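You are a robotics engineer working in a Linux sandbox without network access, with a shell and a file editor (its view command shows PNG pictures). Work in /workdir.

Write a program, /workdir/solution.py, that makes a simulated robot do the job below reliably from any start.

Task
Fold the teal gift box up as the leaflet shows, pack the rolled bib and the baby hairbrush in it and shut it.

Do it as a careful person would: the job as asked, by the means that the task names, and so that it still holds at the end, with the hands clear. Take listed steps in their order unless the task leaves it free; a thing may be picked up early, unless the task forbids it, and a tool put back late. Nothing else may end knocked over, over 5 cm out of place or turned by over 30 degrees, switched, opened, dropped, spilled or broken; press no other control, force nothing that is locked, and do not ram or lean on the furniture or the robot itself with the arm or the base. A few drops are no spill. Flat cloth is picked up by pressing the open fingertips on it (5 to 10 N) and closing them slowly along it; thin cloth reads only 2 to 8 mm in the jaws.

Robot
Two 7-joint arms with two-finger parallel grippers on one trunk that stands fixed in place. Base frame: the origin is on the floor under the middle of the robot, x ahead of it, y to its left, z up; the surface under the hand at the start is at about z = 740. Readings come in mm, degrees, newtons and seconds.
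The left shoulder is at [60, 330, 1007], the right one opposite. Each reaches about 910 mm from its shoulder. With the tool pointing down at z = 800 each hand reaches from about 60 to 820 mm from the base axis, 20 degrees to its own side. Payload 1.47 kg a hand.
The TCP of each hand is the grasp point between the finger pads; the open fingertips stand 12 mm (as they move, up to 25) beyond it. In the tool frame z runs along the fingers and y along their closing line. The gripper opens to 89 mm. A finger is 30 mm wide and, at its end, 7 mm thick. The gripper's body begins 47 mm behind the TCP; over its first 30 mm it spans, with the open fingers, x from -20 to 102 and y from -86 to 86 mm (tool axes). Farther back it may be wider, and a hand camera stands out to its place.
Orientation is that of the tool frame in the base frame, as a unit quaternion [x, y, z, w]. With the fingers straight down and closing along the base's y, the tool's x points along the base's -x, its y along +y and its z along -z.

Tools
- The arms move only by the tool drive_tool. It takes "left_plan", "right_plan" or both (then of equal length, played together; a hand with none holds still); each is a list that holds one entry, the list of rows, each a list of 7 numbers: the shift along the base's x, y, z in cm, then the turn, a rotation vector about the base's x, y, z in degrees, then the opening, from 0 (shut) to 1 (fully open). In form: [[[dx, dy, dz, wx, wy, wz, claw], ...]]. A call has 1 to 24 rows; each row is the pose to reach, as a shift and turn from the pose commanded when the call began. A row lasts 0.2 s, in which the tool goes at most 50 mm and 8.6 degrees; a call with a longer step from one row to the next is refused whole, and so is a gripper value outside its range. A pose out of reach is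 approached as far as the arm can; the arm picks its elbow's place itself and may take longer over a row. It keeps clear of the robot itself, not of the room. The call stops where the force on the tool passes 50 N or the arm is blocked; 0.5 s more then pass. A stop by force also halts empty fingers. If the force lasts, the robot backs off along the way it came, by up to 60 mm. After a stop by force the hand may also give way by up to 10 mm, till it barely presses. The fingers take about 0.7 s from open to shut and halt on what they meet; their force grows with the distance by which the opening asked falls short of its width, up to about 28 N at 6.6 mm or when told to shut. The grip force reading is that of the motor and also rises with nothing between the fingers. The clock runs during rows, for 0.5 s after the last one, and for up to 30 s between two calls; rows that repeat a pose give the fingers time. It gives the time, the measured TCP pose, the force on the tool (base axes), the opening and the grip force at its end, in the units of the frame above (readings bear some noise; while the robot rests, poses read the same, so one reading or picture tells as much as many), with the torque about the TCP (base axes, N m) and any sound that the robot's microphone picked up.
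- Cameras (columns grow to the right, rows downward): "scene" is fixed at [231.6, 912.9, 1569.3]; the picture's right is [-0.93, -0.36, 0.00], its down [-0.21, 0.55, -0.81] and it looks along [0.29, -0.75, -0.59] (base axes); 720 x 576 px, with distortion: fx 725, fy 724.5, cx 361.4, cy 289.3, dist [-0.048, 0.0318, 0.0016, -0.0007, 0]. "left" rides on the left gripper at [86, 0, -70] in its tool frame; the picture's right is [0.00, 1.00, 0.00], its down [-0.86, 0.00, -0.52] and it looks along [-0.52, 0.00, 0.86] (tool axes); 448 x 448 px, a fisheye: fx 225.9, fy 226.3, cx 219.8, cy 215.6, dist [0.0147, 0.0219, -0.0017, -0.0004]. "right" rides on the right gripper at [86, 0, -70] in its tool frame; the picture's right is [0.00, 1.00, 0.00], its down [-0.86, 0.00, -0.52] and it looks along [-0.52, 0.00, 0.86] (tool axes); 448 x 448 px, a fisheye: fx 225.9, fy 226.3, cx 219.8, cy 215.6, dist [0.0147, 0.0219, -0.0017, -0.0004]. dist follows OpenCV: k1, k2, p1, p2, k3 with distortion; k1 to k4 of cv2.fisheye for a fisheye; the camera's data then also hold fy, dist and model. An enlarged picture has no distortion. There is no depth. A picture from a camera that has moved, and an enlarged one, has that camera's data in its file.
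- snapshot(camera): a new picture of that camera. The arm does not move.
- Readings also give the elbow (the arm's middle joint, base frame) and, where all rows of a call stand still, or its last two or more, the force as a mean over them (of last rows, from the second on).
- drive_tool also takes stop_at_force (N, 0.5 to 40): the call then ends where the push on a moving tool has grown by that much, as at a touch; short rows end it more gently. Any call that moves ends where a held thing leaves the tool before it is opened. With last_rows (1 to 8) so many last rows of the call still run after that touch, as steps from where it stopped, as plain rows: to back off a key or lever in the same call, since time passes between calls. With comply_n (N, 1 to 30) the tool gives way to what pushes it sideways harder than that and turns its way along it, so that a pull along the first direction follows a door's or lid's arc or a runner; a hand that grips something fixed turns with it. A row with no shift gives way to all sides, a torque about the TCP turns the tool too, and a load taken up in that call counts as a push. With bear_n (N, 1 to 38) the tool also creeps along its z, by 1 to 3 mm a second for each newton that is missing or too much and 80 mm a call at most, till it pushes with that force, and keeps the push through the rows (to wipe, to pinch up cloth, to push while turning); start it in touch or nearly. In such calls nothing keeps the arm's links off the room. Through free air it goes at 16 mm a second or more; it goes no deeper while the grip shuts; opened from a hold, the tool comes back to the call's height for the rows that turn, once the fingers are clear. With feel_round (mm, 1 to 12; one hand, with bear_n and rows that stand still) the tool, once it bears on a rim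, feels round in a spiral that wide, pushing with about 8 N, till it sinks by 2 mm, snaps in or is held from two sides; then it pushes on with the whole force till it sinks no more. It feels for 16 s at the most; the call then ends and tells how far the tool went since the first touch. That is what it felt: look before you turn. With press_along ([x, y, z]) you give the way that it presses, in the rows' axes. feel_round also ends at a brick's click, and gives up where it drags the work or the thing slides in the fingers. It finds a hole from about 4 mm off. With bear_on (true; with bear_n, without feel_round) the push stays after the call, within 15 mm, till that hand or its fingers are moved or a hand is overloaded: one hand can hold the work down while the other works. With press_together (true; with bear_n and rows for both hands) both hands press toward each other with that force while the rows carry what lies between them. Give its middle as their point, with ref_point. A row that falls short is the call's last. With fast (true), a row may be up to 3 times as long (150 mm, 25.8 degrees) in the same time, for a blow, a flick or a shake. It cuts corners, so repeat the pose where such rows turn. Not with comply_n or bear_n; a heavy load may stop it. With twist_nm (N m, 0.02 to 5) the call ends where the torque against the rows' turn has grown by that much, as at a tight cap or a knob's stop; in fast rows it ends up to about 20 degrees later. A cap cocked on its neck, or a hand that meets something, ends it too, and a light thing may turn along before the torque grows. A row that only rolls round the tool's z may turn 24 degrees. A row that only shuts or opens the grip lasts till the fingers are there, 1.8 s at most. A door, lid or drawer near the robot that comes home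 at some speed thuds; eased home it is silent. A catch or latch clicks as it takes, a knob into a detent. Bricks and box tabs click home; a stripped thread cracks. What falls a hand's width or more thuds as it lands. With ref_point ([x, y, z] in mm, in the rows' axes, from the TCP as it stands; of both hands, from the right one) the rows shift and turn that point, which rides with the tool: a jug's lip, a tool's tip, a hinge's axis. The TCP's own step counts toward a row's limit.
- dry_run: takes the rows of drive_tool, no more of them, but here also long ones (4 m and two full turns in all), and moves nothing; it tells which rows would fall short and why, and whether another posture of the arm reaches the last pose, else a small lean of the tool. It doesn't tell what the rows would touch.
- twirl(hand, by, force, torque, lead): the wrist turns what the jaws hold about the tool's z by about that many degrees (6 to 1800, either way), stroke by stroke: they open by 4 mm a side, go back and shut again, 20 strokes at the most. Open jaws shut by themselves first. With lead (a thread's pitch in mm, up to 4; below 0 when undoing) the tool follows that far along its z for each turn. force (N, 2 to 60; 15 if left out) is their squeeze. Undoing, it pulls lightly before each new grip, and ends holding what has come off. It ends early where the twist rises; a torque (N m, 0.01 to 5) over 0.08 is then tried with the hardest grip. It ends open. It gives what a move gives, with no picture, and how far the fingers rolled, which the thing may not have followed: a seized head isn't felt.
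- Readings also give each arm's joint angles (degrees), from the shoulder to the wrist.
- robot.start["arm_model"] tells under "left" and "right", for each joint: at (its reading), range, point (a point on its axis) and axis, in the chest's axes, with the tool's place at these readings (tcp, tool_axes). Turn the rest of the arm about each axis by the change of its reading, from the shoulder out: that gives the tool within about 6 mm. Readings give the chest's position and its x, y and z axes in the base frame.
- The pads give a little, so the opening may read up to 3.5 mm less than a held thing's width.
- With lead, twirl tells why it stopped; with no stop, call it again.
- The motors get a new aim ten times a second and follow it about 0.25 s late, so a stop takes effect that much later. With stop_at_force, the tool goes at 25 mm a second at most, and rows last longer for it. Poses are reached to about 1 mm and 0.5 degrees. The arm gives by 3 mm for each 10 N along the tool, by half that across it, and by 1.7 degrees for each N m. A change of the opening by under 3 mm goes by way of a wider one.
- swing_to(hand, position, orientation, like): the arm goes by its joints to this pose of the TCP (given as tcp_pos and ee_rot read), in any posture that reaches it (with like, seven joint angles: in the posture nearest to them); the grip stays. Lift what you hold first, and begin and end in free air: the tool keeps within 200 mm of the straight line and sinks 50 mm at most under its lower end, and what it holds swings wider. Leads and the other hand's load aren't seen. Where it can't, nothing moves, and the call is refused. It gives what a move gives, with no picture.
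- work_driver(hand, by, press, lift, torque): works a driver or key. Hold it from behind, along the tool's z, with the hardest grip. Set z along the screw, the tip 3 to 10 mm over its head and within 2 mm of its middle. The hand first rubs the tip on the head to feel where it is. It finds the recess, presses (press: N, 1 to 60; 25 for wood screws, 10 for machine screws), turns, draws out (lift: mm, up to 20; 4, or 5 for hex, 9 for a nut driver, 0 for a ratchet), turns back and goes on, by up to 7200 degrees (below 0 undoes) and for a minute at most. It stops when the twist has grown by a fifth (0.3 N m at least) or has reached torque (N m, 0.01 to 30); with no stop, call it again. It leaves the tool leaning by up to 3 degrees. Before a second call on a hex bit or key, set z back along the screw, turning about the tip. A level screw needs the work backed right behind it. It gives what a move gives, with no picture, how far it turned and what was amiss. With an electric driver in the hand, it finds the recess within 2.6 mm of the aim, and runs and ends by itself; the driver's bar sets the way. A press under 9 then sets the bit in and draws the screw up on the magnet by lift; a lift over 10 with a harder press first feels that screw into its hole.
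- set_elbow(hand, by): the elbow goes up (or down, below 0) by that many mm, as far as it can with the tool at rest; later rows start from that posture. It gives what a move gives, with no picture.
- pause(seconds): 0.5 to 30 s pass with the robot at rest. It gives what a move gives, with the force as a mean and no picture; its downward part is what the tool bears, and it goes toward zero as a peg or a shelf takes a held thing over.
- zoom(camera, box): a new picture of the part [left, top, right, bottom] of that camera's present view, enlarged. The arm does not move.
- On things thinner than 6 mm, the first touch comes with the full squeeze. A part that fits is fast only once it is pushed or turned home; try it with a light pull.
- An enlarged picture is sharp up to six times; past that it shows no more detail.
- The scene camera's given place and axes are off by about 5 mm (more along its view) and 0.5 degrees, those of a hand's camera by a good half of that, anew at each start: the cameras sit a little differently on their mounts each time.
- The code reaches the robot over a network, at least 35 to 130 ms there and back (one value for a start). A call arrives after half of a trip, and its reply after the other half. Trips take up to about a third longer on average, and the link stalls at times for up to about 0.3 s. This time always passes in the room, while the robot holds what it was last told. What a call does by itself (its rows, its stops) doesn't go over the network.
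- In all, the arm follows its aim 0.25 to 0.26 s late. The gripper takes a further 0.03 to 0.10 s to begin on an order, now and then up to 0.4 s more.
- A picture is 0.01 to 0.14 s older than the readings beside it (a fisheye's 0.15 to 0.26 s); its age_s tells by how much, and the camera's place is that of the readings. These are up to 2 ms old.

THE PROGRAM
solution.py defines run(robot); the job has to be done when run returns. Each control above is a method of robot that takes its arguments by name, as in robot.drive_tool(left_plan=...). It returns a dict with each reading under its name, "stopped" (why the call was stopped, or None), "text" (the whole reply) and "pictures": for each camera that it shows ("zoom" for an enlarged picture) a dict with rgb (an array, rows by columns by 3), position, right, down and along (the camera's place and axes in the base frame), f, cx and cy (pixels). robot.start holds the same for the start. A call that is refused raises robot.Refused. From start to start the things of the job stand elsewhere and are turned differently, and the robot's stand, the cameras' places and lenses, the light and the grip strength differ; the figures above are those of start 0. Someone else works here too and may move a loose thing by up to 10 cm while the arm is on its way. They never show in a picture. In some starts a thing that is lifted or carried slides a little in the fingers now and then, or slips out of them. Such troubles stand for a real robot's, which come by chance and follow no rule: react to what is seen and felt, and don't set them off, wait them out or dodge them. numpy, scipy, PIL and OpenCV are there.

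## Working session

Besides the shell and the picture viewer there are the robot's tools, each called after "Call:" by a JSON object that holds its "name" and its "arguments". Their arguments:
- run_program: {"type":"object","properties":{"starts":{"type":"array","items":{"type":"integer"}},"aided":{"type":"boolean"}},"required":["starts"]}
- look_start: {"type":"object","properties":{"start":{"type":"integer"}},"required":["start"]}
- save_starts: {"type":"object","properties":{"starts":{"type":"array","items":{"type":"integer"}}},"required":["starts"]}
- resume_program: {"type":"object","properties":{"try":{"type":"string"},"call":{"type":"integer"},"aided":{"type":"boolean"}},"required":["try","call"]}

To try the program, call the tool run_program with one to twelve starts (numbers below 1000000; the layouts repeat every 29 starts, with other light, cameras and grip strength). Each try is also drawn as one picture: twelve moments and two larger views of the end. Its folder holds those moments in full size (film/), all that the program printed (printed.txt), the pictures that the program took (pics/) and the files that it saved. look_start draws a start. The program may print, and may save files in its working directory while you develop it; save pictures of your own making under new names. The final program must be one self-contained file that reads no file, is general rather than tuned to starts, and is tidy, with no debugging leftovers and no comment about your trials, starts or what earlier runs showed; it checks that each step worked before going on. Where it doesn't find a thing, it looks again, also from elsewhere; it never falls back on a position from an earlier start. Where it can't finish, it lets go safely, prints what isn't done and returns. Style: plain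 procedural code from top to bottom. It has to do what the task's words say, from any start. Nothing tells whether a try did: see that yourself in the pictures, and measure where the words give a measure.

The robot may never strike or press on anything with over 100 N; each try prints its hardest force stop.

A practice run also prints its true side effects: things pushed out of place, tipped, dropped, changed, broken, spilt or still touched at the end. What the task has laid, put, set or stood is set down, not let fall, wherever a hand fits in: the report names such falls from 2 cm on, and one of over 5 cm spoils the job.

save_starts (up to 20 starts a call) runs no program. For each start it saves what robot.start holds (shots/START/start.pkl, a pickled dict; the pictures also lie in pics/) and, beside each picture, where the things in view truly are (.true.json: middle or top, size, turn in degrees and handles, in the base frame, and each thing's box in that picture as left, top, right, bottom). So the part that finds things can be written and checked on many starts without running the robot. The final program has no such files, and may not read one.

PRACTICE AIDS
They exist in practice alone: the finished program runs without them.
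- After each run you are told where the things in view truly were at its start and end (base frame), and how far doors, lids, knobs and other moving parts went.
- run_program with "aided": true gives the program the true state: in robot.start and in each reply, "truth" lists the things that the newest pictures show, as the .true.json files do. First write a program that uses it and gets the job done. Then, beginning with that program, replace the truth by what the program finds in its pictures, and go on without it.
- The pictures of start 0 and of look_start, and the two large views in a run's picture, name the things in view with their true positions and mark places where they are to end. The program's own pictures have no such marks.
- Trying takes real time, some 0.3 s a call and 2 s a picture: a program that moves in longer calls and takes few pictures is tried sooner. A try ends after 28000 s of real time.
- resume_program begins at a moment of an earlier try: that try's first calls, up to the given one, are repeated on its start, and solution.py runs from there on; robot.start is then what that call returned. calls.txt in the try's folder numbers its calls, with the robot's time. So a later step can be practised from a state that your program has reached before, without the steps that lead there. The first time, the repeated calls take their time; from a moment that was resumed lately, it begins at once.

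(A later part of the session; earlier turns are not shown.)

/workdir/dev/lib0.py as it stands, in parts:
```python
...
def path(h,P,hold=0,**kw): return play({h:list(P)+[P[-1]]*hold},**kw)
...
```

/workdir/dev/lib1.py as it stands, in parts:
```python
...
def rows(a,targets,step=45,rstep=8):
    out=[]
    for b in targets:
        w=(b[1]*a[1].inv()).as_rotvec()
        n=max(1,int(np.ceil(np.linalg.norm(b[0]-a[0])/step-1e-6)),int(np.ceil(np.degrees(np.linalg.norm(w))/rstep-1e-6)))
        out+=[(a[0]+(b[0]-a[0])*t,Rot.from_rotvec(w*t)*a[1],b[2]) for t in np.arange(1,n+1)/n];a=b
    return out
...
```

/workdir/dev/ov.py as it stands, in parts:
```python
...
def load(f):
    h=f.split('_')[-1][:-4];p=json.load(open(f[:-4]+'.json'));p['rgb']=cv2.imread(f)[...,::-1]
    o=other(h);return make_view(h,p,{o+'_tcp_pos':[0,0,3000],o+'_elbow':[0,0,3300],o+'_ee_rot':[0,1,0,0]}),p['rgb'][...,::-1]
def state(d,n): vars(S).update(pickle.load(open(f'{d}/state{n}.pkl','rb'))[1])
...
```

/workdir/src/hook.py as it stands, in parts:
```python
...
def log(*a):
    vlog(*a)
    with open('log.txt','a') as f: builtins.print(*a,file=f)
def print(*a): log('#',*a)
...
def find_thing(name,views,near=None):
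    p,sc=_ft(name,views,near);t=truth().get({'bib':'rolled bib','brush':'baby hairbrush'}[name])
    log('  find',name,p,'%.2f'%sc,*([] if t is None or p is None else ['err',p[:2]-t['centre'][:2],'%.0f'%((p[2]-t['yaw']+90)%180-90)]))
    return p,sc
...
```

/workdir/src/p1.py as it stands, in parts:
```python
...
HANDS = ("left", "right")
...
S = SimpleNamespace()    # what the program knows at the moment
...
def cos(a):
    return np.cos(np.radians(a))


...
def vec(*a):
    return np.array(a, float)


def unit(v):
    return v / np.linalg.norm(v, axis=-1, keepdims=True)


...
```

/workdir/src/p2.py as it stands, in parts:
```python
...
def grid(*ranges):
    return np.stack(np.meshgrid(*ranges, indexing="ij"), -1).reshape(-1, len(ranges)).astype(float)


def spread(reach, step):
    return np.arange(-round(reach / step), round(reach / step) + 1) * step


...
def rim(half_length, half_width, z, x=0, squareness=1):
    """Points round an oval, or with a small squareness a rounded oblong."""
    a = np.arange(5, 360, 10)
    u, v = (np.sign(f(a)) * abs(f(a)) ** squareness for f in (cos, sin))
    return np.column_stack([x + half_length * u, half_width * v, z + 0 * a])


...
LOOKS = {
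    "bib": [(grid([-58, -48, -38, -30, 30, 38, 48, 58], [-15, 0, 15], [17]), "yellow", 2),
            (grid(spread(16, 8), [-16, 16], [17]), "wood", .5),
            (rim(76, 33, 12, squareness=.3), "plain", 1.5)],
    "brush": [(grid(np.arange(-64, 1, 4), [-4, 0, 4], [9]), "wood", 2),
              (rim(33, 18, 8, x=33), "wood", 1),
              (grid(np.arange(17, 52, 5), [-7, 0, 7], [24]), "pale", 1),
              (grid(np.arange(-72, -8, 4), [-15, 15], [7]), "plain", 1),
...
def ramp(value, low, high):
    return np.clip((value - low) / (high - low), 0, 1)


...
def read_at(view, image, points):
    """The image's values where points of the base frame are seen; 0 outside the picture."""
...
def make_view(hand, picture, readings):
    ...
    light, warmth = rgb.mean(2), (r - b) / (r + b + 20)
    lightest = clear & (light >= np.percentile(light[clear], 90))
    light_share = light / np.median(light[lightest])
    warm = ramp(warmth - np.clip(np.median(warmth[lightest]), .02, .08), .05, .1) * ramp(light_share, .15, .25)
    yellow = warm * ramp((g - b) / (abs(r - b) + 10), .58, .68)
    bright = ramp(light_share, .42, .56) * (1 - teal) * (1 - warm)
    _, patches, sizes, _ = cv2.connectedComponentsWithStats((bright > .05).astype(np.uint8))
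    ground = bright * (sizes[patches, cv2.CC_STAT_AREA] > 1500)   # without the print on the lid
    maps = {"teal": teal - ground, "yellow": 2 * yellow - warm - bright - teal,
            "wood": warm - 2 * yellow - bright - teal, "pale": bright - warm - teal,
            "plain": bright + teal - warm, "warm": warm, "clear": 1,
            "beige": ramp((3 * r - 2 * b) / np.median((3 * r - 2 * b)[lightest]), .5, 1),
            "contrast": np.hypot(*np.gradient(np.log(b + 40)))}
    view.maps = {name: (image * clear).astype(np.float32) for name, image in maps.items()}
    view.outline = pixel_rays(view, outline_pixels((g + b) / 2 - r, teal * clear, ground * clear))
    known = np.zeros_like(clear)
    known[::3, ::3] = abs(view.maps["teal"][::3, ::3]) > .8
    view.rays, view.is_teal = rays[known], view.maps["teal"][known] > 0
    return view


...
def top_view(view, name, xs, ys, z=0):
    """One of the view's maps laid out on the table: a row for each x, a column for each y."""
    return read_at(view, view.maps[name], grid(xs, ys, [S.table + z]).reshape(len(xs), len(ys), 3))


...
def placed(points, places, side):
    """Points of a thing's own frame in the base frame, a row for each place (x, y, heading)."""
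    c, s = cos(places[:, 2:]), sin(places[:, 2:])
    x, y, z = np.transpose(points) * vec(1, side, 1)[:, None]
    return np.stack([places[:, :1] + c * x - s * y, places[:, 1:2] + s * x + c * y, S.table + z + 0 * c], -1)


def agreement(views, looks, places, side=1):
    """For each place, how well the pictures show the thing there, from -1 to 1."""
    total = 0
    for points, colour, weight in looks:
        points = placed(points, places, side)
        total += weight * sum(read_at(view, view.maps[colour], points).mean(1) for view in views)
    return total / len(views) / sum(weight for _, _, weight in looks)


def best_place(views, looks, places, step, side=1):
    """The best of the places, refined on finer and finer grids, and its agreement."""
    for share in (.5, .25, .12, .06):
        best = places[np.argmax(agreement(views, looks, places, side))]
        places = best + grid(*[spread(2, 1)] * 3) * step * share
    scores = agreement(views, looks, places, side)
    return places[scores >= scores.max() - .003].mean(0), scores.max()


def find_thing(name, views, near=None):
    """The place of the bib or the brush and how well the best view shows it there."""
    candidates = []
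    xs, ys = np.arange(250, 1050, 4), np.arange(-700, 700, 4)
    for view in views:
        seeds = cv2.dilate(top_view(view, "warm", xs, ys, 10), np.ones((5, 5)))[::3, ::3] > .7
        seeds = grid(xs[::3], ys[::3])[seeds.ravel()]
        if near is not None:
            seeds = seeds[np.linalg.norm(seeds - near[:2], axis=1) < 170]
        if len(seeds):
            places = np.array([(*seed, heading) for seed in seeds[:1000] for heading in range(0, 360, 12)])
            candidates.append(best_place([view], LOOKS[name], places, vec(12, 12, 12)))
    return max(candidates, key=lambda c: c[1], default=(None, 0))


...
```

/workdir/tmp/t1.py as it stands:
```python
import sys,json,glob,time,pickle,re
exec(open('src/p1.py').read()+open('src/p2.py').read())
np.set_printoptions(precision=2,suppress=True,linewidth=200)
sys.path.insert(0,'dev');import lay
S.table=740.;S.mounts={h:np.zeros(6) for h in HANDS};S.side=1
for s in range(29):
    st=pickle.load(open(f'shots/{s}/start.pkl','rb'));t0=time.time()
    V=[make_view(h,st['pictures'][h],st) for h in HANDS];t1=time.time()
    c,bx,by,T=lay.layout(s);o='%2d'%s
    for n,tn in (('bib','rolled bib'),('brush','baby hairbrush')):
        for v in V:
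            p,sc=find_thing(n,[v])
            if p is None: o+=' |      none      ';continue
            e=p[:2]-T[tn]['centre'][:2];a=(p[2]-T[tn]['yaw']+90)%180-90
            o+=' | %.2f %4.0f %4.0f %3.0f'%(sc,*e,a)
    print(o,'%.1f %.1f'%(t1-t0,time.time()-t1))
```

View /workdir/tmp/a.png

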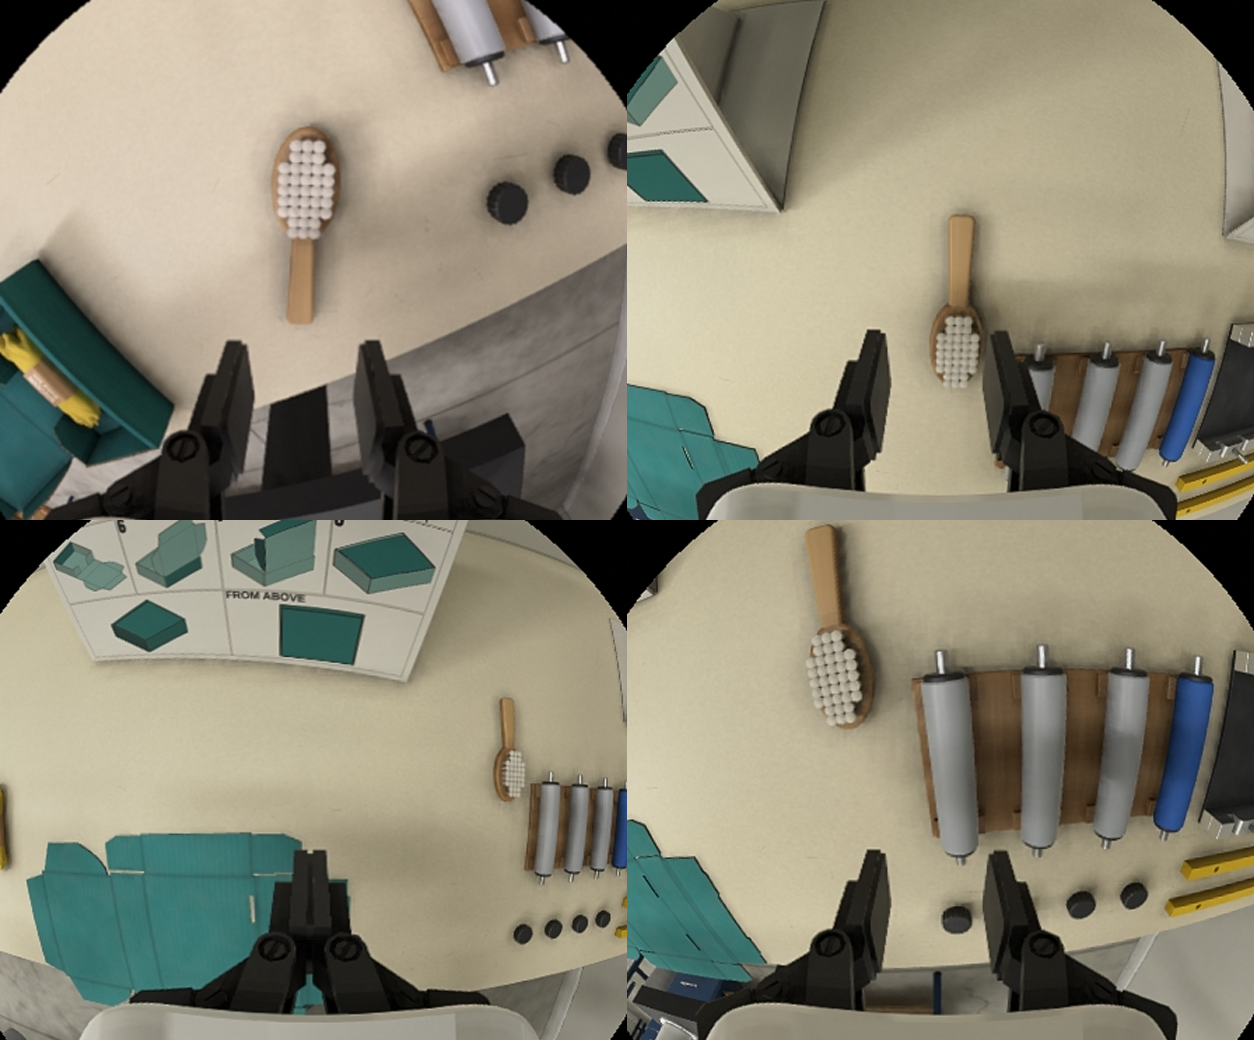

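```bash
cd /workdir && cat > tmp/m1.py <<'E'
import sys;sys.path.insert(0,'dev')
from ov import *
out=[]
for d,n,st in(('runs/057_start8','435',15),('runs/057_start5','089',1),('runs/057_start5','105',1)):
    state(d,st);v,im=load(glob.glob(f'{d}/pics/{n}_*.png')[0])
    row=[im]+[cv2.cvtColor(((v.maps[k].clip(-1,1)+1)*127).astype(np.uint8),cv2.COLOR_GRAY2BGR) for k in('wood','pale','plain')]
    out.append(np.hstack([r[:330,60:390] for r in row]))
    print(find_thing('brush',[v]))
cv2.imwrite('tmp/a.png',np.vstack(out))
E
python3 tmp/m1.py; ls dev tmp | tr '\n' ' '
```

```text
(array([ 505.32727273, -285.80363636,  147.58909091]), np.float32(0.69219905))
(array([ 893.97142857, -454.84      ,  360.39428571]), np.float32(0.6529115))
(array([ 857.56, -450.28,   23.88]), np.float32(0.6379283))
dev: b.sh e.py fitc.py kin.py l.sh lay.py lib0.py lib1.py m1.py m1_047.py mock.py mont.py ov.py rect.py  tmp: a.png a.py m0.png m1.py m12.png m24.png mock t1.py t2.py t3.py t4.py t5.py t6.py t7.py v.py 
```

View /workdir/tmp/a.png

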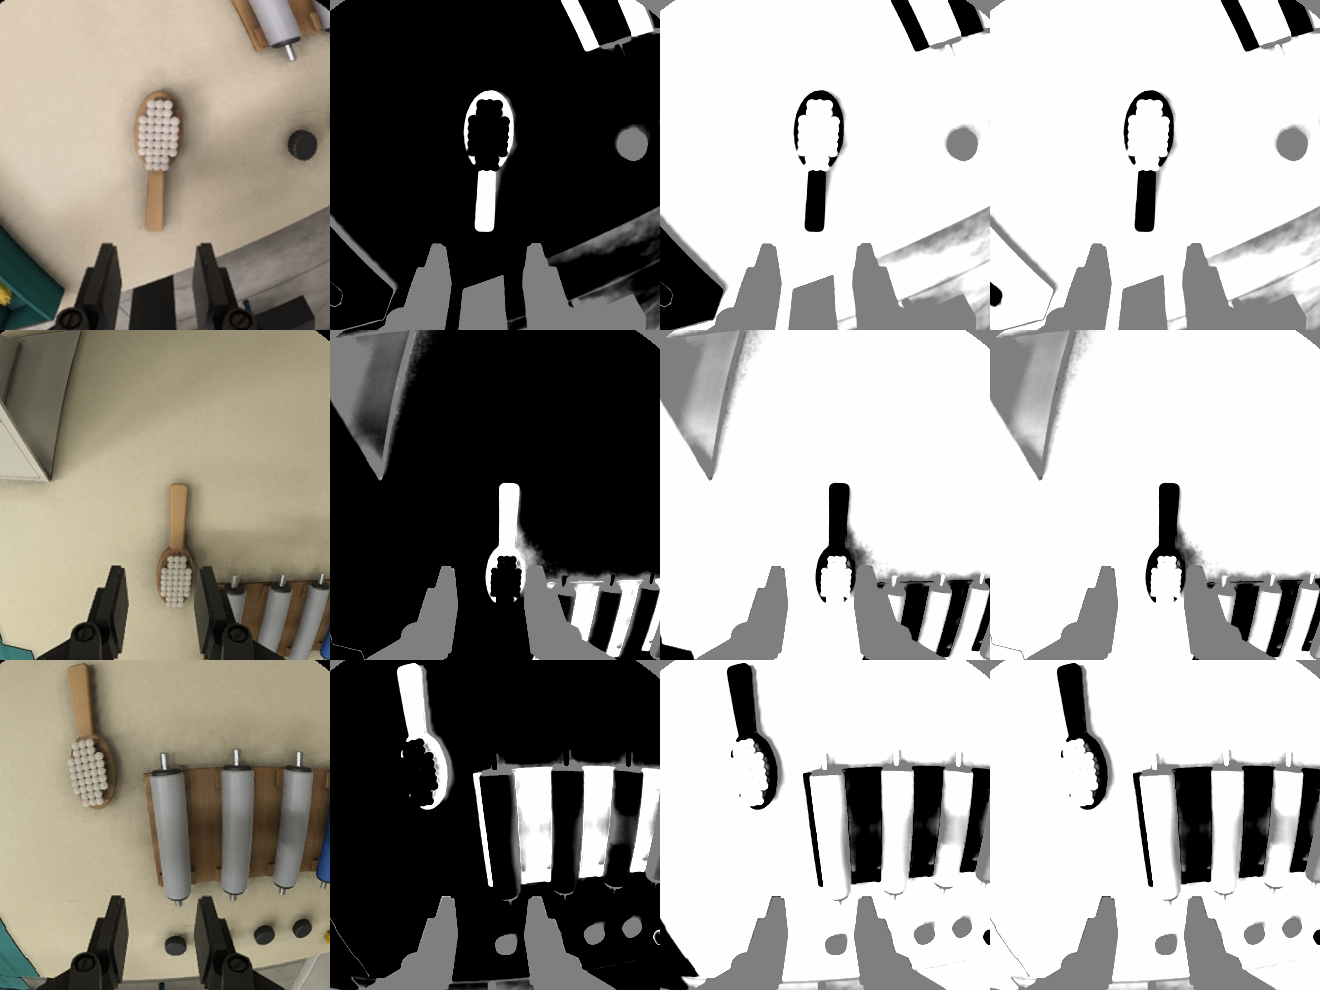

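```bash
cd /workdir && ls runs/057_start8 runs/057_start8/pics | head -50 | tr '\n' ' '; echo; cat runs/057_start8/pics/435_right.json | head -c 900; echo; ls shots/5 shots/5/pics; python3 -c "
import json;d=json.load(open('shots/5/pics/000_right.true.json'));print(type(d),[ (t['name'],t.get('centre'),t.get('yaw'),t.get('size')) for t in (d if isinstance(d,list) else d['things']) if 'brush' in t['name'] or 'bib' in t['name']])"; ls runs | tr '\n' ' '; cat tmp/t3.py | head -40
```

```text
runs/057_start8: calls.txt film film.png log.txt pics printed.txt solution.py state0.pkl state1.pkl state10.pkl state11.pkl state12.pkl state13.pkl state14.pkl state15.pkl state2.pkl state3.pkl state4.pkl state5.pkl state6.pkl state7.pkl state8.pkl state9.pkl verbose.txt  runs/057_start8/pics: 000_left.json 000_left.png 000_right.json 000_right.png 000_scene.json 000_scene.png 006_left.json 006_left.png 007_right.json 007_right.png 012_left.json 012_left.png 013_right.json 013_right.png 017_left.json 017_left.png 018_right.json 018_right.png 021_left.json 021_left.png 022_right.json 022_right.png 029_left.json 
{"position": [622.4, -356.1, 944.6], "right": [-0.4646, -0.8855, 0.0001], "down": [-0.7588, 0.3981, 0.5155], "along": [-0.4566, 0.2394, -0.8569], "f": 225.9, "cx": 219.8, "cy": 215.6, "fy": 226.3, "dist": [0.0147, 0.0219, -0.0017, -0.0004], "model": "fisheye", "age_s": 0.239}
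shots/5:
pics
start.pkl

shots/5/pics:
000_left.json
000_left.png
000_left.true.json
000_right.json
000_right.png
000_right.true.json
000_scene.json
000_scene.png
000_scene.true.json
<class 'dict'> [('rolled bib', [850.0, 233.0, 753.0], 38.0, [131.0, 47.0, 25.0]), ('baby hairbrush', [832.0, -454.0, 752.0], -1.0, [136.0, 42.0, 25.0])]
003_start5 004_start8 005_start0 006_start0 007_start0 008_start0 009_start0 010_start0 011_start0 012_start0 013_start0 014_start0 015_start0 016_start0 017_start0 018_start0 019_start0 020_start0 021_start0 022_start0 023_start0 024_start0 025_start0 026_start0 027_start0 028_start0 029_start0 030_start0 031_start0 032_start0 033_start0 034_start0 035_start0 036_start0 037_start0 038_start0 039_start0 040_start0 041_start0 042_start0 043_start0 044_start0 045_start0 046_start0 047_start0 048_start2 048_start3 048_start5 048_start7 049_start0 049_start3 050_start0 051_start0 052_start0 053_start0 054_start3 054_start4 054_start5 054_start8 055_start4 056_start4 057_start1 057_start4 057_start5 057_start8 exec(open('tmp/t1.py').read().split('for s in range')[0])
R=[]
for s in range(29):
    st=pickle.load(open(f'shots/{s}/start.pkl','rb'));c,bx,by,T=lay.layout(s)
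    for h in HANDS:
        v=make_view(h,st['pictures'][h],st);rgb=cv2.GaussianBlur(st['pictures'][h]['rgb'].astype(np.float32),(0,0),.7)
        body=np.median(rgb[375:425,130:320].reshape(-1,3),0);wb=rgb*(body.mean()/body)
        wb=wb.astype(np.float32)
        def at(P,img=wb): return read_at(v,img,np.array(P,float)[None])[0]
        teal=np.median(at([(*(c+bx*x+by*y),743) for x in (-60,0,60) for y in (-50,0,50,150)]),0)
        tab=at([(*(c+bx*x+by*y),740) for x in (-120,-60,0,60,120) for y in (-215,340)]+[(*(c+bx*170+by*y),740) for y in (-100,0,100)]);tab=tab[tab.mean(1)>90]
        if len(tab)==0: continue
        w=lambda q:(q[...,0]-q[...,2])/(q[...,0]+q[...,2]+20)
        o='%2d %s body %3.0f %.2f| teal %.2f %.2f| tab L%3.0f w %.2f..%.2f'%(s,h[0],body.mean(),w(body),(teal[1]-teal[0])/(teal[1]+teal[0]+30),(teal[1]-teal[2])/(teal[1]+teal[2]+30),np.median(tab.mean(1)),np.median(w(tab)),w(tab).max())
        for n in ('brush','bib'):
            p,sc=find_thing(n,[v],near=np.array(T['baby hairbrush' if n=='brush' else 'rolled bib']['centre']))
            if sc>.62:
                P=LOOKS[n][0][0];q=at(np.c_[p[0]+P[:,0]*cos(p[2])-P[:,1]*sin(p[2]),p[1]+P[:,0]*sin(p[2])+P[:,1]*cos(p[2]),740+P[:,2]])
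                q=np.median(q,0);o+='|%s w %.2f y %.2f'%(n,w(q),(q[1]-q[2])/(q[0]-q[2]+10))
        print(o)
```

```bash
cd /workdir && cat > dev/things.py <<'E'
# test set for find_thing: (picture file, name, true place) wherever the thing is still at its start place and well in view
import sys;sys.path.insert(0,'/workdir/dev')
from ov import *
import re
NAMES={'bib':'rolled bib','brush':'baby hairbrush'}
def start_truth(s):
    T={}
    for f in glob.glob(f'/workdir/shots/{s%29}/pics/*.true.json'):
        for t in json.load(open(f))['things']: T[t['name']]=t
    return {n:vec(*T[k]['centre'][:2],T[k]['yaw']) for n,k in NAMES.items() if k in T}
def reset():
    S.table,S.side,S.place=740.,1,vec(0,0,0);S.mounts={h:np.zeros(6) for h in HANDS}
def build():
    reset();D=[]
    dirs=[(f'/workdir/shots/{s}',s) for s in range(29)]+[(d,int(d.split('start')[1])) for d in sorted(glob.glob('/workdir/runs/*')) if int(os.path.basename(d)[:3])>=48]
    for d,s in dirs:
        T=start_truth(s);seen=set()
        for f in sorted(glob.glob(d+'/pics/*_[lr]*.png')):
            p=json.load(open(f[:-4]+'.json'));key=tuple(np.round(np.r_[np.array(p['position'])/25,np.array(p['along'])*8]))
            if key in seen or (d.startswith('/workdir/runs') and '/000_' in f): continue
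            seen.add(key);v=None
            for n,t in T.items():
                ray=unit(vec(*t[:2],750)-p['position'])
                if ray@p['along']<cos(55) or np.linalg.norm(vec(*t[:2],750)-p['position'])>520: continue
                v=v or load(f)[0]
                a=agreement([v],[(grid(spread(60,10),spread(15,15),[10]),'clear',1)],t[None])[0]
                b=agreement([v],[(grid(spread(55,5),[0],[10]),'warm',1)],t[None])[0]
                dark=agreement([v],[(grid(spread(65,5),spread(15,15),[10]),'plain',1)],t[None])[0]
                if a>.99 and b>(.3 if n=='brush' else .7): D.append((f,n,t))
    pickle.dump(D,open('/workdir/tmp/things.pkl','wb'));print(len(D))
if __name__=='__main__': build()
E
time python3 dev/things.py; cat > tmp/m2.py <<'E'
import sys;sys.path.insert(0,'dev')
from things import *
reset();D=pickle.load(open('tmp/things.pkl','rb'));R=[]
for f,n,t in D:
    if n!='brush':continue
    v,im=load(f);rgb=cv2.GaussianBlur(im[...,::-1].astype(np.float32),(0,0),.7);h=len(rgb)
    body=np.median(rgb[int(.84*h):int(.95*h),int(.3*h):int(.7*h)],(0,1));r,g,b=(rgb*body.mean()/body).transpose(2,0,1)
    w=((r-b)/(r+b+20)).astype(np.float32);L=rgb.mean(2);c=v.maps['clear']>0;top=c&(L>=np.percentile(L[c],90))
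    at=lambda img,P:read_at(v,img,placed(P,t[None],1))[0]
    e=[grid(sg*np.arange(22,46,4),[-4,0,4],[24]) for sg in(1,-1)];k=np.argmin([np.median(at(w,q)) for q in e]);P=e[k]
    ring=rim(85,45,0,squareness=.4)
    R.append((np.median(at(w,P)),np.median(at(w,ring)),np.median(w[top]),np.median(at(L,P))/np.median(L[top]),np.linalg.norm(v.eye-vec(*t[:2],750)),k,np.percentile(w[c&(L>.6*np.median(L[top]))],[10,50])[1]))
    if len(R)%6==0: print(f[9:],np.round(R[-1],2))
R=np.array(R);np.set_printoptions(precision=3,suppress=True)
print(len(R));print(np.percentile(np.c_[R,R[:,1]-R[:,0],R[:,2]-R[:,0],R[:,1]-R[:,2]],[0,5,50,95,100],axis=0))
E
python3 tmp/m2.py
```

```text
112
shots/6/pics/000_right.png [3.0000e-02 7.0000e-02 5.0000e-02 9.0000e-01 4.8727e+02 1.0000e+00
 6.0000e-02]
shots/13/pics/000_right.png [ 1.0000e-02  4.0000e-02 -2.0000e-02  9.4000e-01  4.3848e+02  1.0000e+00
  2.0000e-02]
runs/048_start2/pics/006_right.png [ 2.0000e-02  4.0000e-02 -1.0000e-02  9.0000e-01  4.6797e+02  1.0000e+00
 -1.0000e-02]
runs/051_start0/pics/013_right.png [2.0000e-02 6.0000e-02 4.0000e-02 7.8000e-01 3.9985e+02 1.0000e+00
 5.0000e-02]
runs/054_start3/pics/006_right.png [4.0000e-02 8.0000e-02 1.0000e-02 7.8000e-01 3.6732e+02 1.0000e+00
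 6.0000e-02]
runs/054_start4/pics/013_right.png [3.0000e-02 7.0000e-02 5.0000e-02 6.4000e-01 3.7973e+02 1.0000e+00
 5.0000e-02]
runs/057_start4/pics/013_right.png [3.0000e-02 7.0000e-02 5.0000e-02 6.6000e-01 3.7927e+02 1.0000e+00
 5.0000e-02]
runs/057_start5/pics/474_right.png [-1.0000e-02  3.0000e-02  1.0000e-02  8.4000e-01  2.0823e+02  1.0000e+00
  2.0000e-02]
runs/057_start8/pics/320_right.png [0.0000e+00 5.0000e-02 3.0000e-02 8.5000e-01 3.8008e+02 1.0000e+00
 3.0000e-02]
54
[[ -0.014   0.006  -0.039   0.096 185.421   1.     -0.014  -0.04   -0.042
    0.001]
 [ -0.011   0.022  -0.014   0.642 190.688   1.      0.02    0.02   -0.028
    0.008]
 [  0.022   0.057   0.036   0.843 371.659   1.      0.047   0.038   0.018
    0.018]
 [  0.042   0.083   0.07    0.938 490.21    1.      0.075   0.045   0.031
    0.063]
 [  0.046   0.087   0.08    0.981 506.687   1.      0.08    0.049   0.038
    0.068]]
real	0m10.368s
user	0m8.111s
sys	0m1.782s
```

```bash
cd /workdir && cat > tmp/m3.py <<'E'
import sys;sys.path.insert(0,'dev')
from things import *
reset();D=pickle.load(open('tmp/things.pkl','rb'));R=[]
for f,n,t in D:
    if n!='brush':continue
    v,im=load(f);rgb=cv2.GaussianBlur(im[...,::-1].astype(np.float32),(0,0),.7)
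    C=cv2.GaussianBlur(v.maps['contrast'],(0,0),1.2)
    at=lambda img,P:read_at(v,img,placed(P,t[None],1))[0]
    P=grid(-np.arange(16,52,4),[-7,0,7],[24]);ring=rim(90,50,0,squareness=.4)
    p=t+vec(0,0,180);pl,sc=best_place([v],LOOKS['brush'],p+grid(spread(6,3),spread(6,3),spread(6,3)),vec(4,4,4))
    q,s2=find_thing('brush',[v])
    R.append((np.linalg.norm(v.eye-vec(*t[:2],750)),*np.percentile(at(C,P),[15,50]),*np.percentile(at(C,ring),[50,75]),sc,s2,np.linalg.norm(q[:2]-t[:2])))
R=np.array(R);np.set_printoptions(precision=3,suppress=True)
print(R[np.argsort(R[:,0])][::2])
E
python3 tmp/m3.py
```

```text
[[185.421   0.041   0.045   0.006   0.024   0.832   0.831   3.328]
 [186.783   0.039   0.043   0.004   0.013   0.836   0.835   4.679]
 [199.697   0.062   0.102   0.003   0.005   0.843   0.842   3.36 ]
 [208.227   0.061   0.08    0.003   0.005   0.832   0.829   4.498]
 [217.764   0.044   0.053   0.005   0.015   0.863   0.863   3.458]
 [221.397   0.034   0.04    0.004   0.009   0.854   0.853   4.961]
 [230.066   0.049   0.055   0.004   0.011   0.866   0.865   3.647]
 [316.305   0.034   0.037   0.004   0.009   0.625   0.652 172.03 ]
 [344.705   0.037   0.041   0.004   0.005   0.88    0.731 186.202]
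 [346.301   0.042   0.05    0.004   0.006   0.922   0.919   4.859]
 [353.594   0.022   0.03    0.004   0.007   0.854   0.854   7.55 ]
 [356.463   0.036   0.043   0.004   0.006   0.956   0.955   3.746]
 [367.318   0.034   0.04    0.004   0.004   0.697   0.701 221.036]
 [370.831   0.033   0.036   0.005   0.006   0.879   0.757 280.605]
 [376.926   0.025   0.03    0.005   0.006   0.864   0.688  22.69 ]
 [379.727   0.025   0.028   0.005   0.006   0.867   0.866   4.691]
 [380.359   0.023   0.03    0.006   0.006   0.867   0.697  26.681]
 [399.845   0.017   0.022   0.004   0.005   0.87    0.869   8.465]
 [408.16    0.012   0.016   0.003   0.003   0.856   0.856   6.63 ]
 [433.851   0.013   0.017   0.003   0.004   0.841   0.69  269.191]
 [436.76    0.009   0.016   0.005   0.008   0.78    0.677  18.436]
 [439.409   0.014   0.018   0.003   0.004   0.881   0.88    8.459]
 [442.827   0.005   0.01    0.007   0.018   0.812   0.811   6.535]
 [467.971   0.008   0.01    0.007   0.031   0.861   0.861  11.429]
 [477.796   0.011   0.017   0.004   0.006   0.835   0.835   4.86 ]
 [487.274   0.01    0.014   0.004   0.005   0.875   0.875   4.652]
 [499.425   0.01    0.016   0.003   0.008   0.873   0.87    5.58 ]]
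```

```bash
cd /workdir && python3 - <<'E'
import re
p='src/p2.py';s=open(p).read()
s=s.replace('''    for share in (.5, .25, .12, .06):
        best = places[np.argmax(agreement(views, looks, places, side))]
        places = best + grid(*[spread(2, 1)] * 3) * step * share
''','''    for kept, share in ((50, .33), (20, .16), (1, .1), (1, .05)):
        best = places[np.argsort(-agreement(views, looks, places, side))[:kept], None]
        places = (best + grid(*[spread(1 if kept > 1 else 2, 1)] * 3) * step * share).reshape(-1, 3)
''')
s=s.replace('''    """For each place, how well the pictures show the thing there, from -1 to 1."""
    total = 0
''','''    """For each place, how well the pictures show the thing there, from -1 to 1."""
    if len(places) > 20000:
        return np.concatenate([agreement(views, looks, part, side) for part in np.array_split(places, 2)])
    total = 0
''')
s=s.replace('''places = np.array([(*seed, heading) for seed in seeds[:1000] for heading in range(0, 360, 12)])''','''places = np.array([(*seed, heading) for seed in seeds for heading in range(0, 360, 12)])''')
s=s.replace('''[24]), "pale", 1),''','''[24]), "tufts", 1.3),''')
s=s.replace('''    maps = {"teal": teal - ground, "yellow": 2 * yellow - warm - bright - teal,
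            "wood": warm - 2 * yellow - bright - teal, "pale": bright - warm - teal,
''','''    contrast = np.hypot(*np.gradient(np.log(b + 40)))
    tufts = ramp(cv2.GaussianBlur(contrast, (0, 0), 1.2), .005, .014) * ramp(light_share, .25, .4)
    maps = {"teal": teal - ground, "yellow": 2 * yellow - warm - bright - teal,
            "wood": warm - 2 * yellow - bright - teal, "tufts": 2 * tufts * (1 - warm) * (1 - teal) - 1,
''')
s=s.replace('''"contrast": np.hypot(*np.gradient(np.log(b + 40)))}''','''"contrast": contrast}''')
open(p,'w').write(s)
E
cat > tmp/m4.py <<'E'
import sys,time;sys.path.insert(0,'dev')
from things import *
reset();D=pickle.load(open('tmp/things.pkl','rb'))
for name in NAMES:
  R=[]
  for f,n,t in D:
    if n!=name:continue
    v,im=load(f)
    p=t+vec(0,0,180);pl,sc=best_place([v],LOOKS[n],p+grid(spread(6,3),spread(6,3),spread(6,3)),vec(4,4,4))
    t0=time.time();q,s2=find_thing(n,[v]);dt=time.time()-t0
    # best false match
    xs,ys=np.arange(250,1050,4),np.arange(-700,700,4)
    seeds=cv2.dilate(top_view(v,"warm",xs,ys,10),np.ones((5,5)))[::3,::3]>.7;seeds=grid(xs[::3],ys[::3])[seeds.ravel()]
    seeds=seeds[np.linalg.norm(seeds-t[:2],axis=1)>45]
    fq,fs=best_place([v],LOOKS[n],np.array([(*a,h) for a in seeds for h in range(0,360,12)]),vec(12,12,12))
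    R.append((np.linalg.norm(v.eye-vec(*t[:2],750)),sc,s2,np.linalg.norm(q[:2]-t[:2]),abs((q[2]-t[2]+90)%180-90),fs,dt))
    if R[-1][3]>12 or sc<.74 or fs>.66: print(n,f[9:],np.round(R[-1],2).tolist(),fq.round())
  R=np.array(R);np.set_printoptions(precision=2,suppress=True)
  print(name,len(R));print(np.percentile(R,[0,10,50,90,100],axis=0))
E
python3 tmp/m4.py
```

```text
bib runs/052_start0/pics/294_left.png [173.61, 0.96, 0.97, 14.52, 6.16, 0.34, 0.03] [712. 238.   0.]
bib runs/054_start3/pics/084_right.png [515.78, 0.41, 0.48, 22.41, 24.06, 0.28, 0.02] [482. 257. 128.]
bib 58
[[172.44   0.41   0.48   0.39   0.02   0.27   0.02]
 [190.17   0.86   0.86   2.29   0.41   0.29   0.02]
 [363.12   0.97   0.97   4.9    1.44   0.34   0.03]
 [468.9    1.     1.     9.41   4.41   0.38   0.04]
 [515.78   1.     1.    22.41  24.06   0.49   0.06]]
brush shots/0/pics/000_right.png [408.16, 0.82, 0.82, 5.99, 1.52, 0.76, 0.09] [ 665. -606.  183.]
brush shots/1/pics/000_right.png [499.43, 0.82, 0.82, 5.66, 3.08, 0.74, 0.09] [ 623. -517.  182.]
brush shots/2/pics/000_right.png [316.31, 0.64, 0.64, 7.58, 0.08, 0.57, 0.05] [ 662. -607.   -5.]
brush shots/3/pics/000_right.png [436.76, 0.73, 0.77, 157.08, 4.05, 0.77, 0.08] [ 618. -500.  184.]
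brush shots/4/pics/000_right.png [365.91, 0.88, 0.88, 9.51, 1.34, 0.76, 0.07] [ 668. -566.  183.]
brush shots/6/pics/000_right.png [487.27, 0.79, 0.79, 5.92, 2.74, 0.76, 0.08] [ 622. -556.  185.]
brush shots/7/pics/000_right.png [495.66, 0.72, 0.77, 329.88, 56.76, 0.77, 0.1] [ 565. -513.  183.]
brush shots/8/pics/000_right.png [480.56, 0.84, 0.84, 6.72, 0.53, 0.78, 0.11] [ 675. -582.  183.]
brush shots/9/pics/000_right.png [454.68, 0.73, 0.79, 108.44, 78.63, 0.79, 0.13] [ 572. -452.  185.]
brush shots/11/pics/000_right.png [433.85, 0.84, 0.84, 7.15, 0.36, 0.75, 0.1] [ 725. -678.  184.]
brush shots/12/pics/000_right.png [477.8, 0.8, 0.79, 5.12, 4.1, 0.77, 0.09] [ 579. -530.  185.]
brush shots/13/pics/000_right.png [438.48, 0.67, 0.79, 175.62, 18.63, 0.79, 0.09] [ 633. -509.  185.]
brush shots/14/pics/000_right.png [442.29, 0.67, 0.75, 177.82, 58.68, 0.75, 0.06] [ 625. -669.  184.]
brush shots/16/pics/000_right.png [475.53, 0.59, 0.77, 244.46, 4.51, 0.77, 0.07] [ 677. -670.  184.]
brush shots/19/pics/000_right.png [442.83, 0.63, 0.78, 250.37, 88.65, 0.78, 0.12] [ 627. -526.  185.]
brush shots/26/pics/000_right.png [439.41, 0.88, 0.88, 9.04, 2.97, 0.76, 0.09] [ 626. -506.  352.]
brush shots/27/pics/000_right.png [334.45, 0.88, 0.88, 6.34, 1.27, 0.76, 0.06] [ 621. -457.  187.]
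brush runs/048_start2/pics/006_right.png [467.97, 0.77, 0.79, 202.5, 29.66, 0.79, 0.06] [ 626. -597.  185.]
brush runs/048_start3/pics/006_right.png [380.36, 0.87, 0.87, 4.77, 1.12, 0.78, 0.07] [ 624. -502.  188.]
brush runs/048_start7/pics/006_right.png [346.3, 0.93, 0.92, 4.91, 1.2, 0.77, 0.07] [ 573. -445.  188.]
brush runs/051_start0/pics/007_right.png [419.01, 0.87, 0.87, 6.29, 1.86, 0.76, 0.08] [ 669. -547.  185.]
brush runs/051_start0/pics/013_right.png [399.85, 0.88, 0.87, 8.49, 1.18, 0.78, 0.05] [ 674. -547.  186.]
brush runs/052_start0/pics/309_right.png [221.4, 0.86, 0.86, 4.96, 1.44, 0.74, 0.06] [ 671. -547.  183.]
brush runs/052_start0/pics/314_right.png [186.78, 0.84, 0.84, 4.76, 1.92, 0.77, 0.05] [ 676. -547.  184.]
brush runs/053_start0/pics/256_left.png [506.69, 0.4, 0.51, 158.46, 43.55, 0.51, 0.04] [ 711. -548.  340.]
brush runs/053_start0/pics/311_right.png [221.24, 0.87, 0.87, 5.04, 1.29, 0.73, 0.06] [ 666. -546.  183.]
brush runs/053_start0/pics/316_right.png [186.75, 0.85, 0.85, 4.82, 2.22, 0.76, 0.06] [ 672. -546.  182.]
brush runs/054_start3/pics/006_right.png [367.32, 0.71, 0.73, 160.38, 4.07, 0.73, 0.06] [ 624. -501.  184.]
brush runs/054_start3/pics/013_right.png [376.93, 0.87, 0.87, 4.02, 1.15, 0.78, 0.07] [ 622. -502.  188.]
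brush runs/054_start3/pics/291_right.png [217.76, 0.87, 0.87, 3.39, 1.97, 0.73, 0.05] [ 616. -500.  184.]
brush runs/054_start3/pics/296_right.png [185.42, 0.84, 0.84, 4.26, 2.44, 0.72, 0.05] [ 618. -499.  182.]
brush runs/054_start4/pics/007_right.png [345.31, 0.88, 0.89, 10.08, 1.43, 0.75, 0.06] [ 668. -506.  183.]
brush runs/054_start4/pics/013_right.png [379.73, 0.88, 0.88, 5.29, 1.28, 0.77, 0.08] [ 679. -516.  186.]
brush runs/054_start8/pics/007_right.png [353.59, 0.86, 0.86, 8.07, 1.5, 0.79, 0.07] [ 677. -522.  185.]
brush runs/054_start8/pics/013_right.png [370.83, 0.88, 0.88, 1.71, 1.12, 0.8, 0.06] [ 678. -515.  185.]
brush runs/057_start1/pics/007_right.png [389.68, 0.85, 0.84, 5.58, 2.54, 0.74, 0.09] [ 620. -518.  185.]
brush runs/057_start1/pics/014_right.png [372.49, 0.87, 0.87, 0.5, 1.45, 0.74, 0.07] [ 627. -510.  186.]
brush runs/057_start4/pics/007_right.png [344.7, 0.89, 0.89, 9.72, 1.29, 0.75, 0.05] [ 668. -506.  184.]
brush runs/057_start4/pics/013_right.png [379.27, 0.88, 0.88, 5.59, 0.93, 0.77, 0.06] [ 678. -516.  186.]
brush runs/057_start5/pics/102_right.png [435.84, 0.87, 0.87, 1.9, 0.32, 0.78, 0.07] [ 727. -504.  187.]
brush runs/057_start8/pics/007_right.png [354.1, 0.85, 0.85, 8.41, 1.34, 0.8, 0.07] [ 677. -460.  185.]
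brush runs/057_start8/pics/013_right.png [370.83, 0.88, 0.88, 1.8, 1.15, 0.8, 0.06] [ 678. -515.  185.]
brush runs/057_start8/pics/320_right.png [380.08, 0.89, 0.89, 3.78, 2.41, 0.7, 0.07] [ 660. -457.  188.]
brush 54
[[185.42   0.4    0.51   0.5    0.05   0.36   0.03]
 [207.5    0.68   0.77   2.41   0.41   0.56   0.05]
 [371.66   0.86   0.85   5.43   1.39   0.76   0.07]
 [477.12   0.89   0.89 171.05  26.35   0.79   0.09]
 [506.69   0.97   0.97 329.88  88.65   0.8    0.13]]
```

```bash
cd /workdir && cat > tmp/m5.py <<'E'
import sys,time;sys.path.insert(0,'dev')
from things import *
reset();D=pickle.load(open('tmp/things.pkl','rb'));n='brush';A=[];B=[];ims=[]
for f,nn,t in D:
    if nn!=n:continue
    v,im=load(f)
    p=t+vec(0,0,180);pl,sc=best_place([v],LOOKS[n],p+grid(spread(6,3),spread(6,3),spread(6,3)),vec(4,4,4))
    xs,ys=np.arange(250,1050,4),np.arange(-700,700,4)
    seeds=cv2.dilate(top_view(v,"warm",xs,ys,10),np.ones((5,5)))[::3,::3]>.7;seeds=grid(xs[::3],ys[::3])[seeds.ravel()]
    seeds=seeds[np.linalg.norm(seeds-t[:2],axis=1)>45]
    fq,fs=best_place([v],LOOKS[n],np.array([(*a,h) for a in seeds for h in range(0,360,12)]),vec(12,12,12))
    parts=lambda q:[agreement([v],[l],q[None])[0] for l in LOOKS[n]]
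    A.append(parts(pl)+[sc]);B.append(parts(fq)+[fs])
    for q,show in((pl,sc<.7),(fq,fs>.785)):
      if show and len(ims)<12:
        c=pix(v,vec(*q[:2],750)[None])[0];k=4;x0,y0=(c-40).astype(int).clip(0,368);I=cv2.resize(im[y0:y0+80,x0:x0+80],None,fx=k,fy=k,interpolation=cv2.INTER_CUBIC)
        for P,col,w in LOOKS[n]:
            for u in pix(v,placed(P,q[None],1)[0]): cv2.circle(I,tuple(((u-(x0,y0)+.5)*k).astype(int)),1,{'wood':(0,0,255),'tufts':(255,0,255)}.get(col,(0,160,0)),-1)
        ims.append(I)
np.set_printoptions(precision=2,suppress=True)
print(np.percentile(A,[5,15,50,90],axis=0));print(np.percentile(B,[10,50,90,100],axis=0))
ims+=[ims[0]*0]*(-len(ims)%4);cv2.imwrite('tmp/a.png',np.vstack([np.hstack(ims[i:i+4]) for i in range(0,len(ims),4)]))
E
python3 tmp/m5.py
```

```text
[[0.77 0.16 0.37 0.61 0.73 0.64]
 [0.97 0.23 0.69 0.8  0.75 0.73]
 [1.   0.28 1.   0.99 0.99 0.86]
 [1.   0.47 1.   1.   1.   0.89]]
[[ 0.86 -0.35  0.61  0.33  0.65  0.56]
 [ 0.95 -0.06  0.99  0.83  0.87  0.76]
 [ 0.99  0.26  1.    0.97  0.99  0.79]
 [ 1.    0.8   1.    1.    1.    0.8 ]]
```

View /workdir/tmp/a.png

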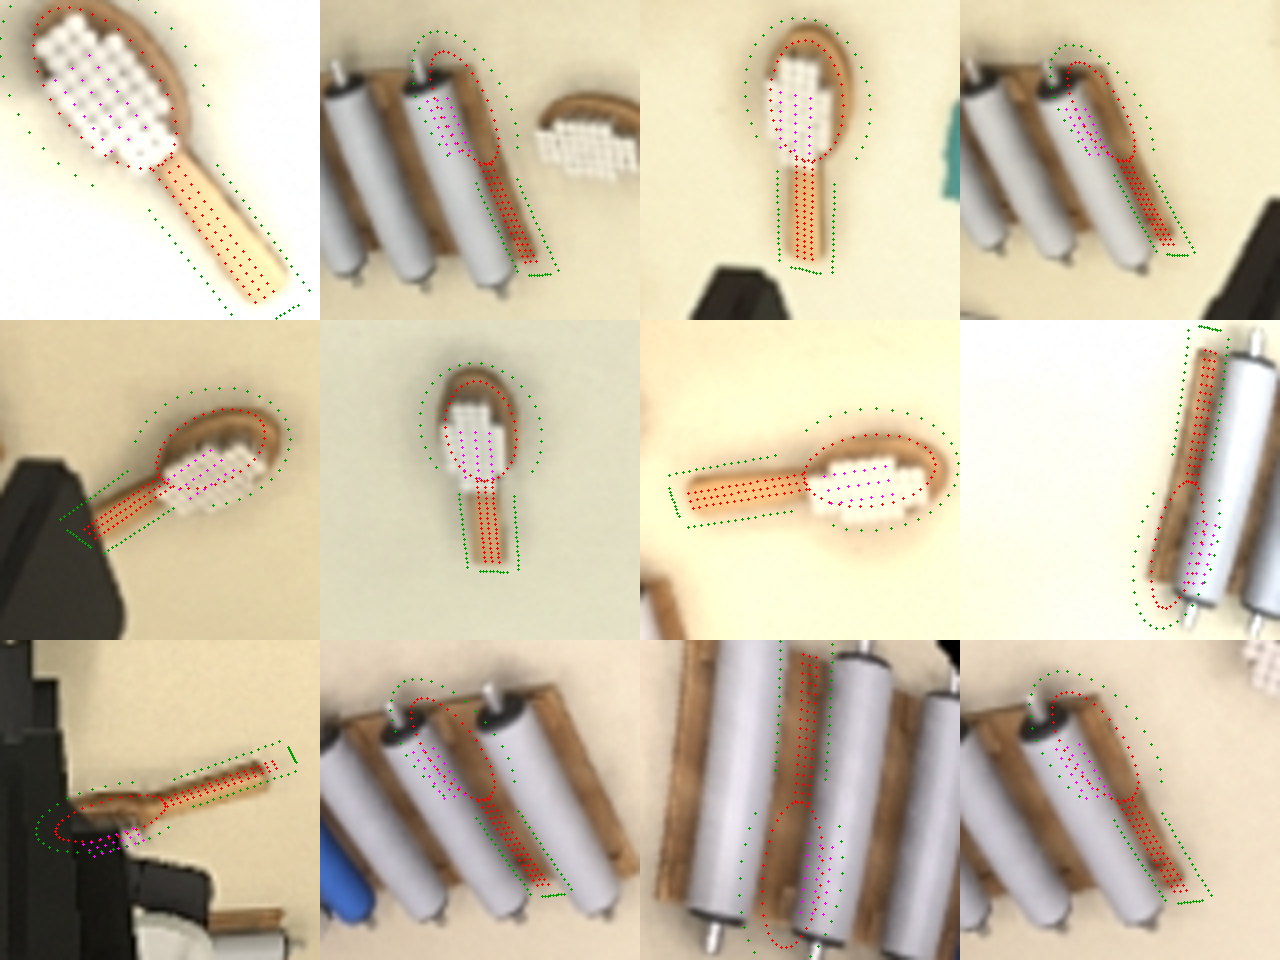

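```bash
cd /workdir && cat > tmp/m6.py <<'E'
import sys,time;sys.path.insert(0,'dev')
from things import *
reset();rows=[]
for d,n,st,s in(('runs/057_start8','435',15,8),('runs/057_start5','089',1,5),('runs/053_start0','316',15,0),('runs/054_start3','296',15,3)):
    state(d,st);v,im=load(glob.glob(f'{d}/pics/{n}_*.png')[0]);t=start_truth(s)['brush']+vec(0,0,180);row=[]
    for z in(10,25):
        ys,xs=spread(32,.25),spread(80,.25);P=grid(ys,xs,[z])[:,[1,0,2]]
        I=read_at(v,im,placed(P,t[None],1).reshape(len(ys),len(xs),3)).copy()
        for x in range(-80,81,10): cv2.line(I,(x*4+320,0),(x*4+320,8+8*(x==0)),(0,0,255))
        for y in range(-30,31,10): cv2.line(I,(0,y*4+128),(8+8*(y==0),y*4+128),(0,0,255))
        cv2.rectangle(I,(320-272,128-84),(320+272,128+84),(255,0,0))
        row.append(I)
    rows.append(np.hstack(row))
cv2.imwrite('tmp/a.png',np.vstack(rows))
E
python3 tmp/m6.py
```

```text
(no output)
```

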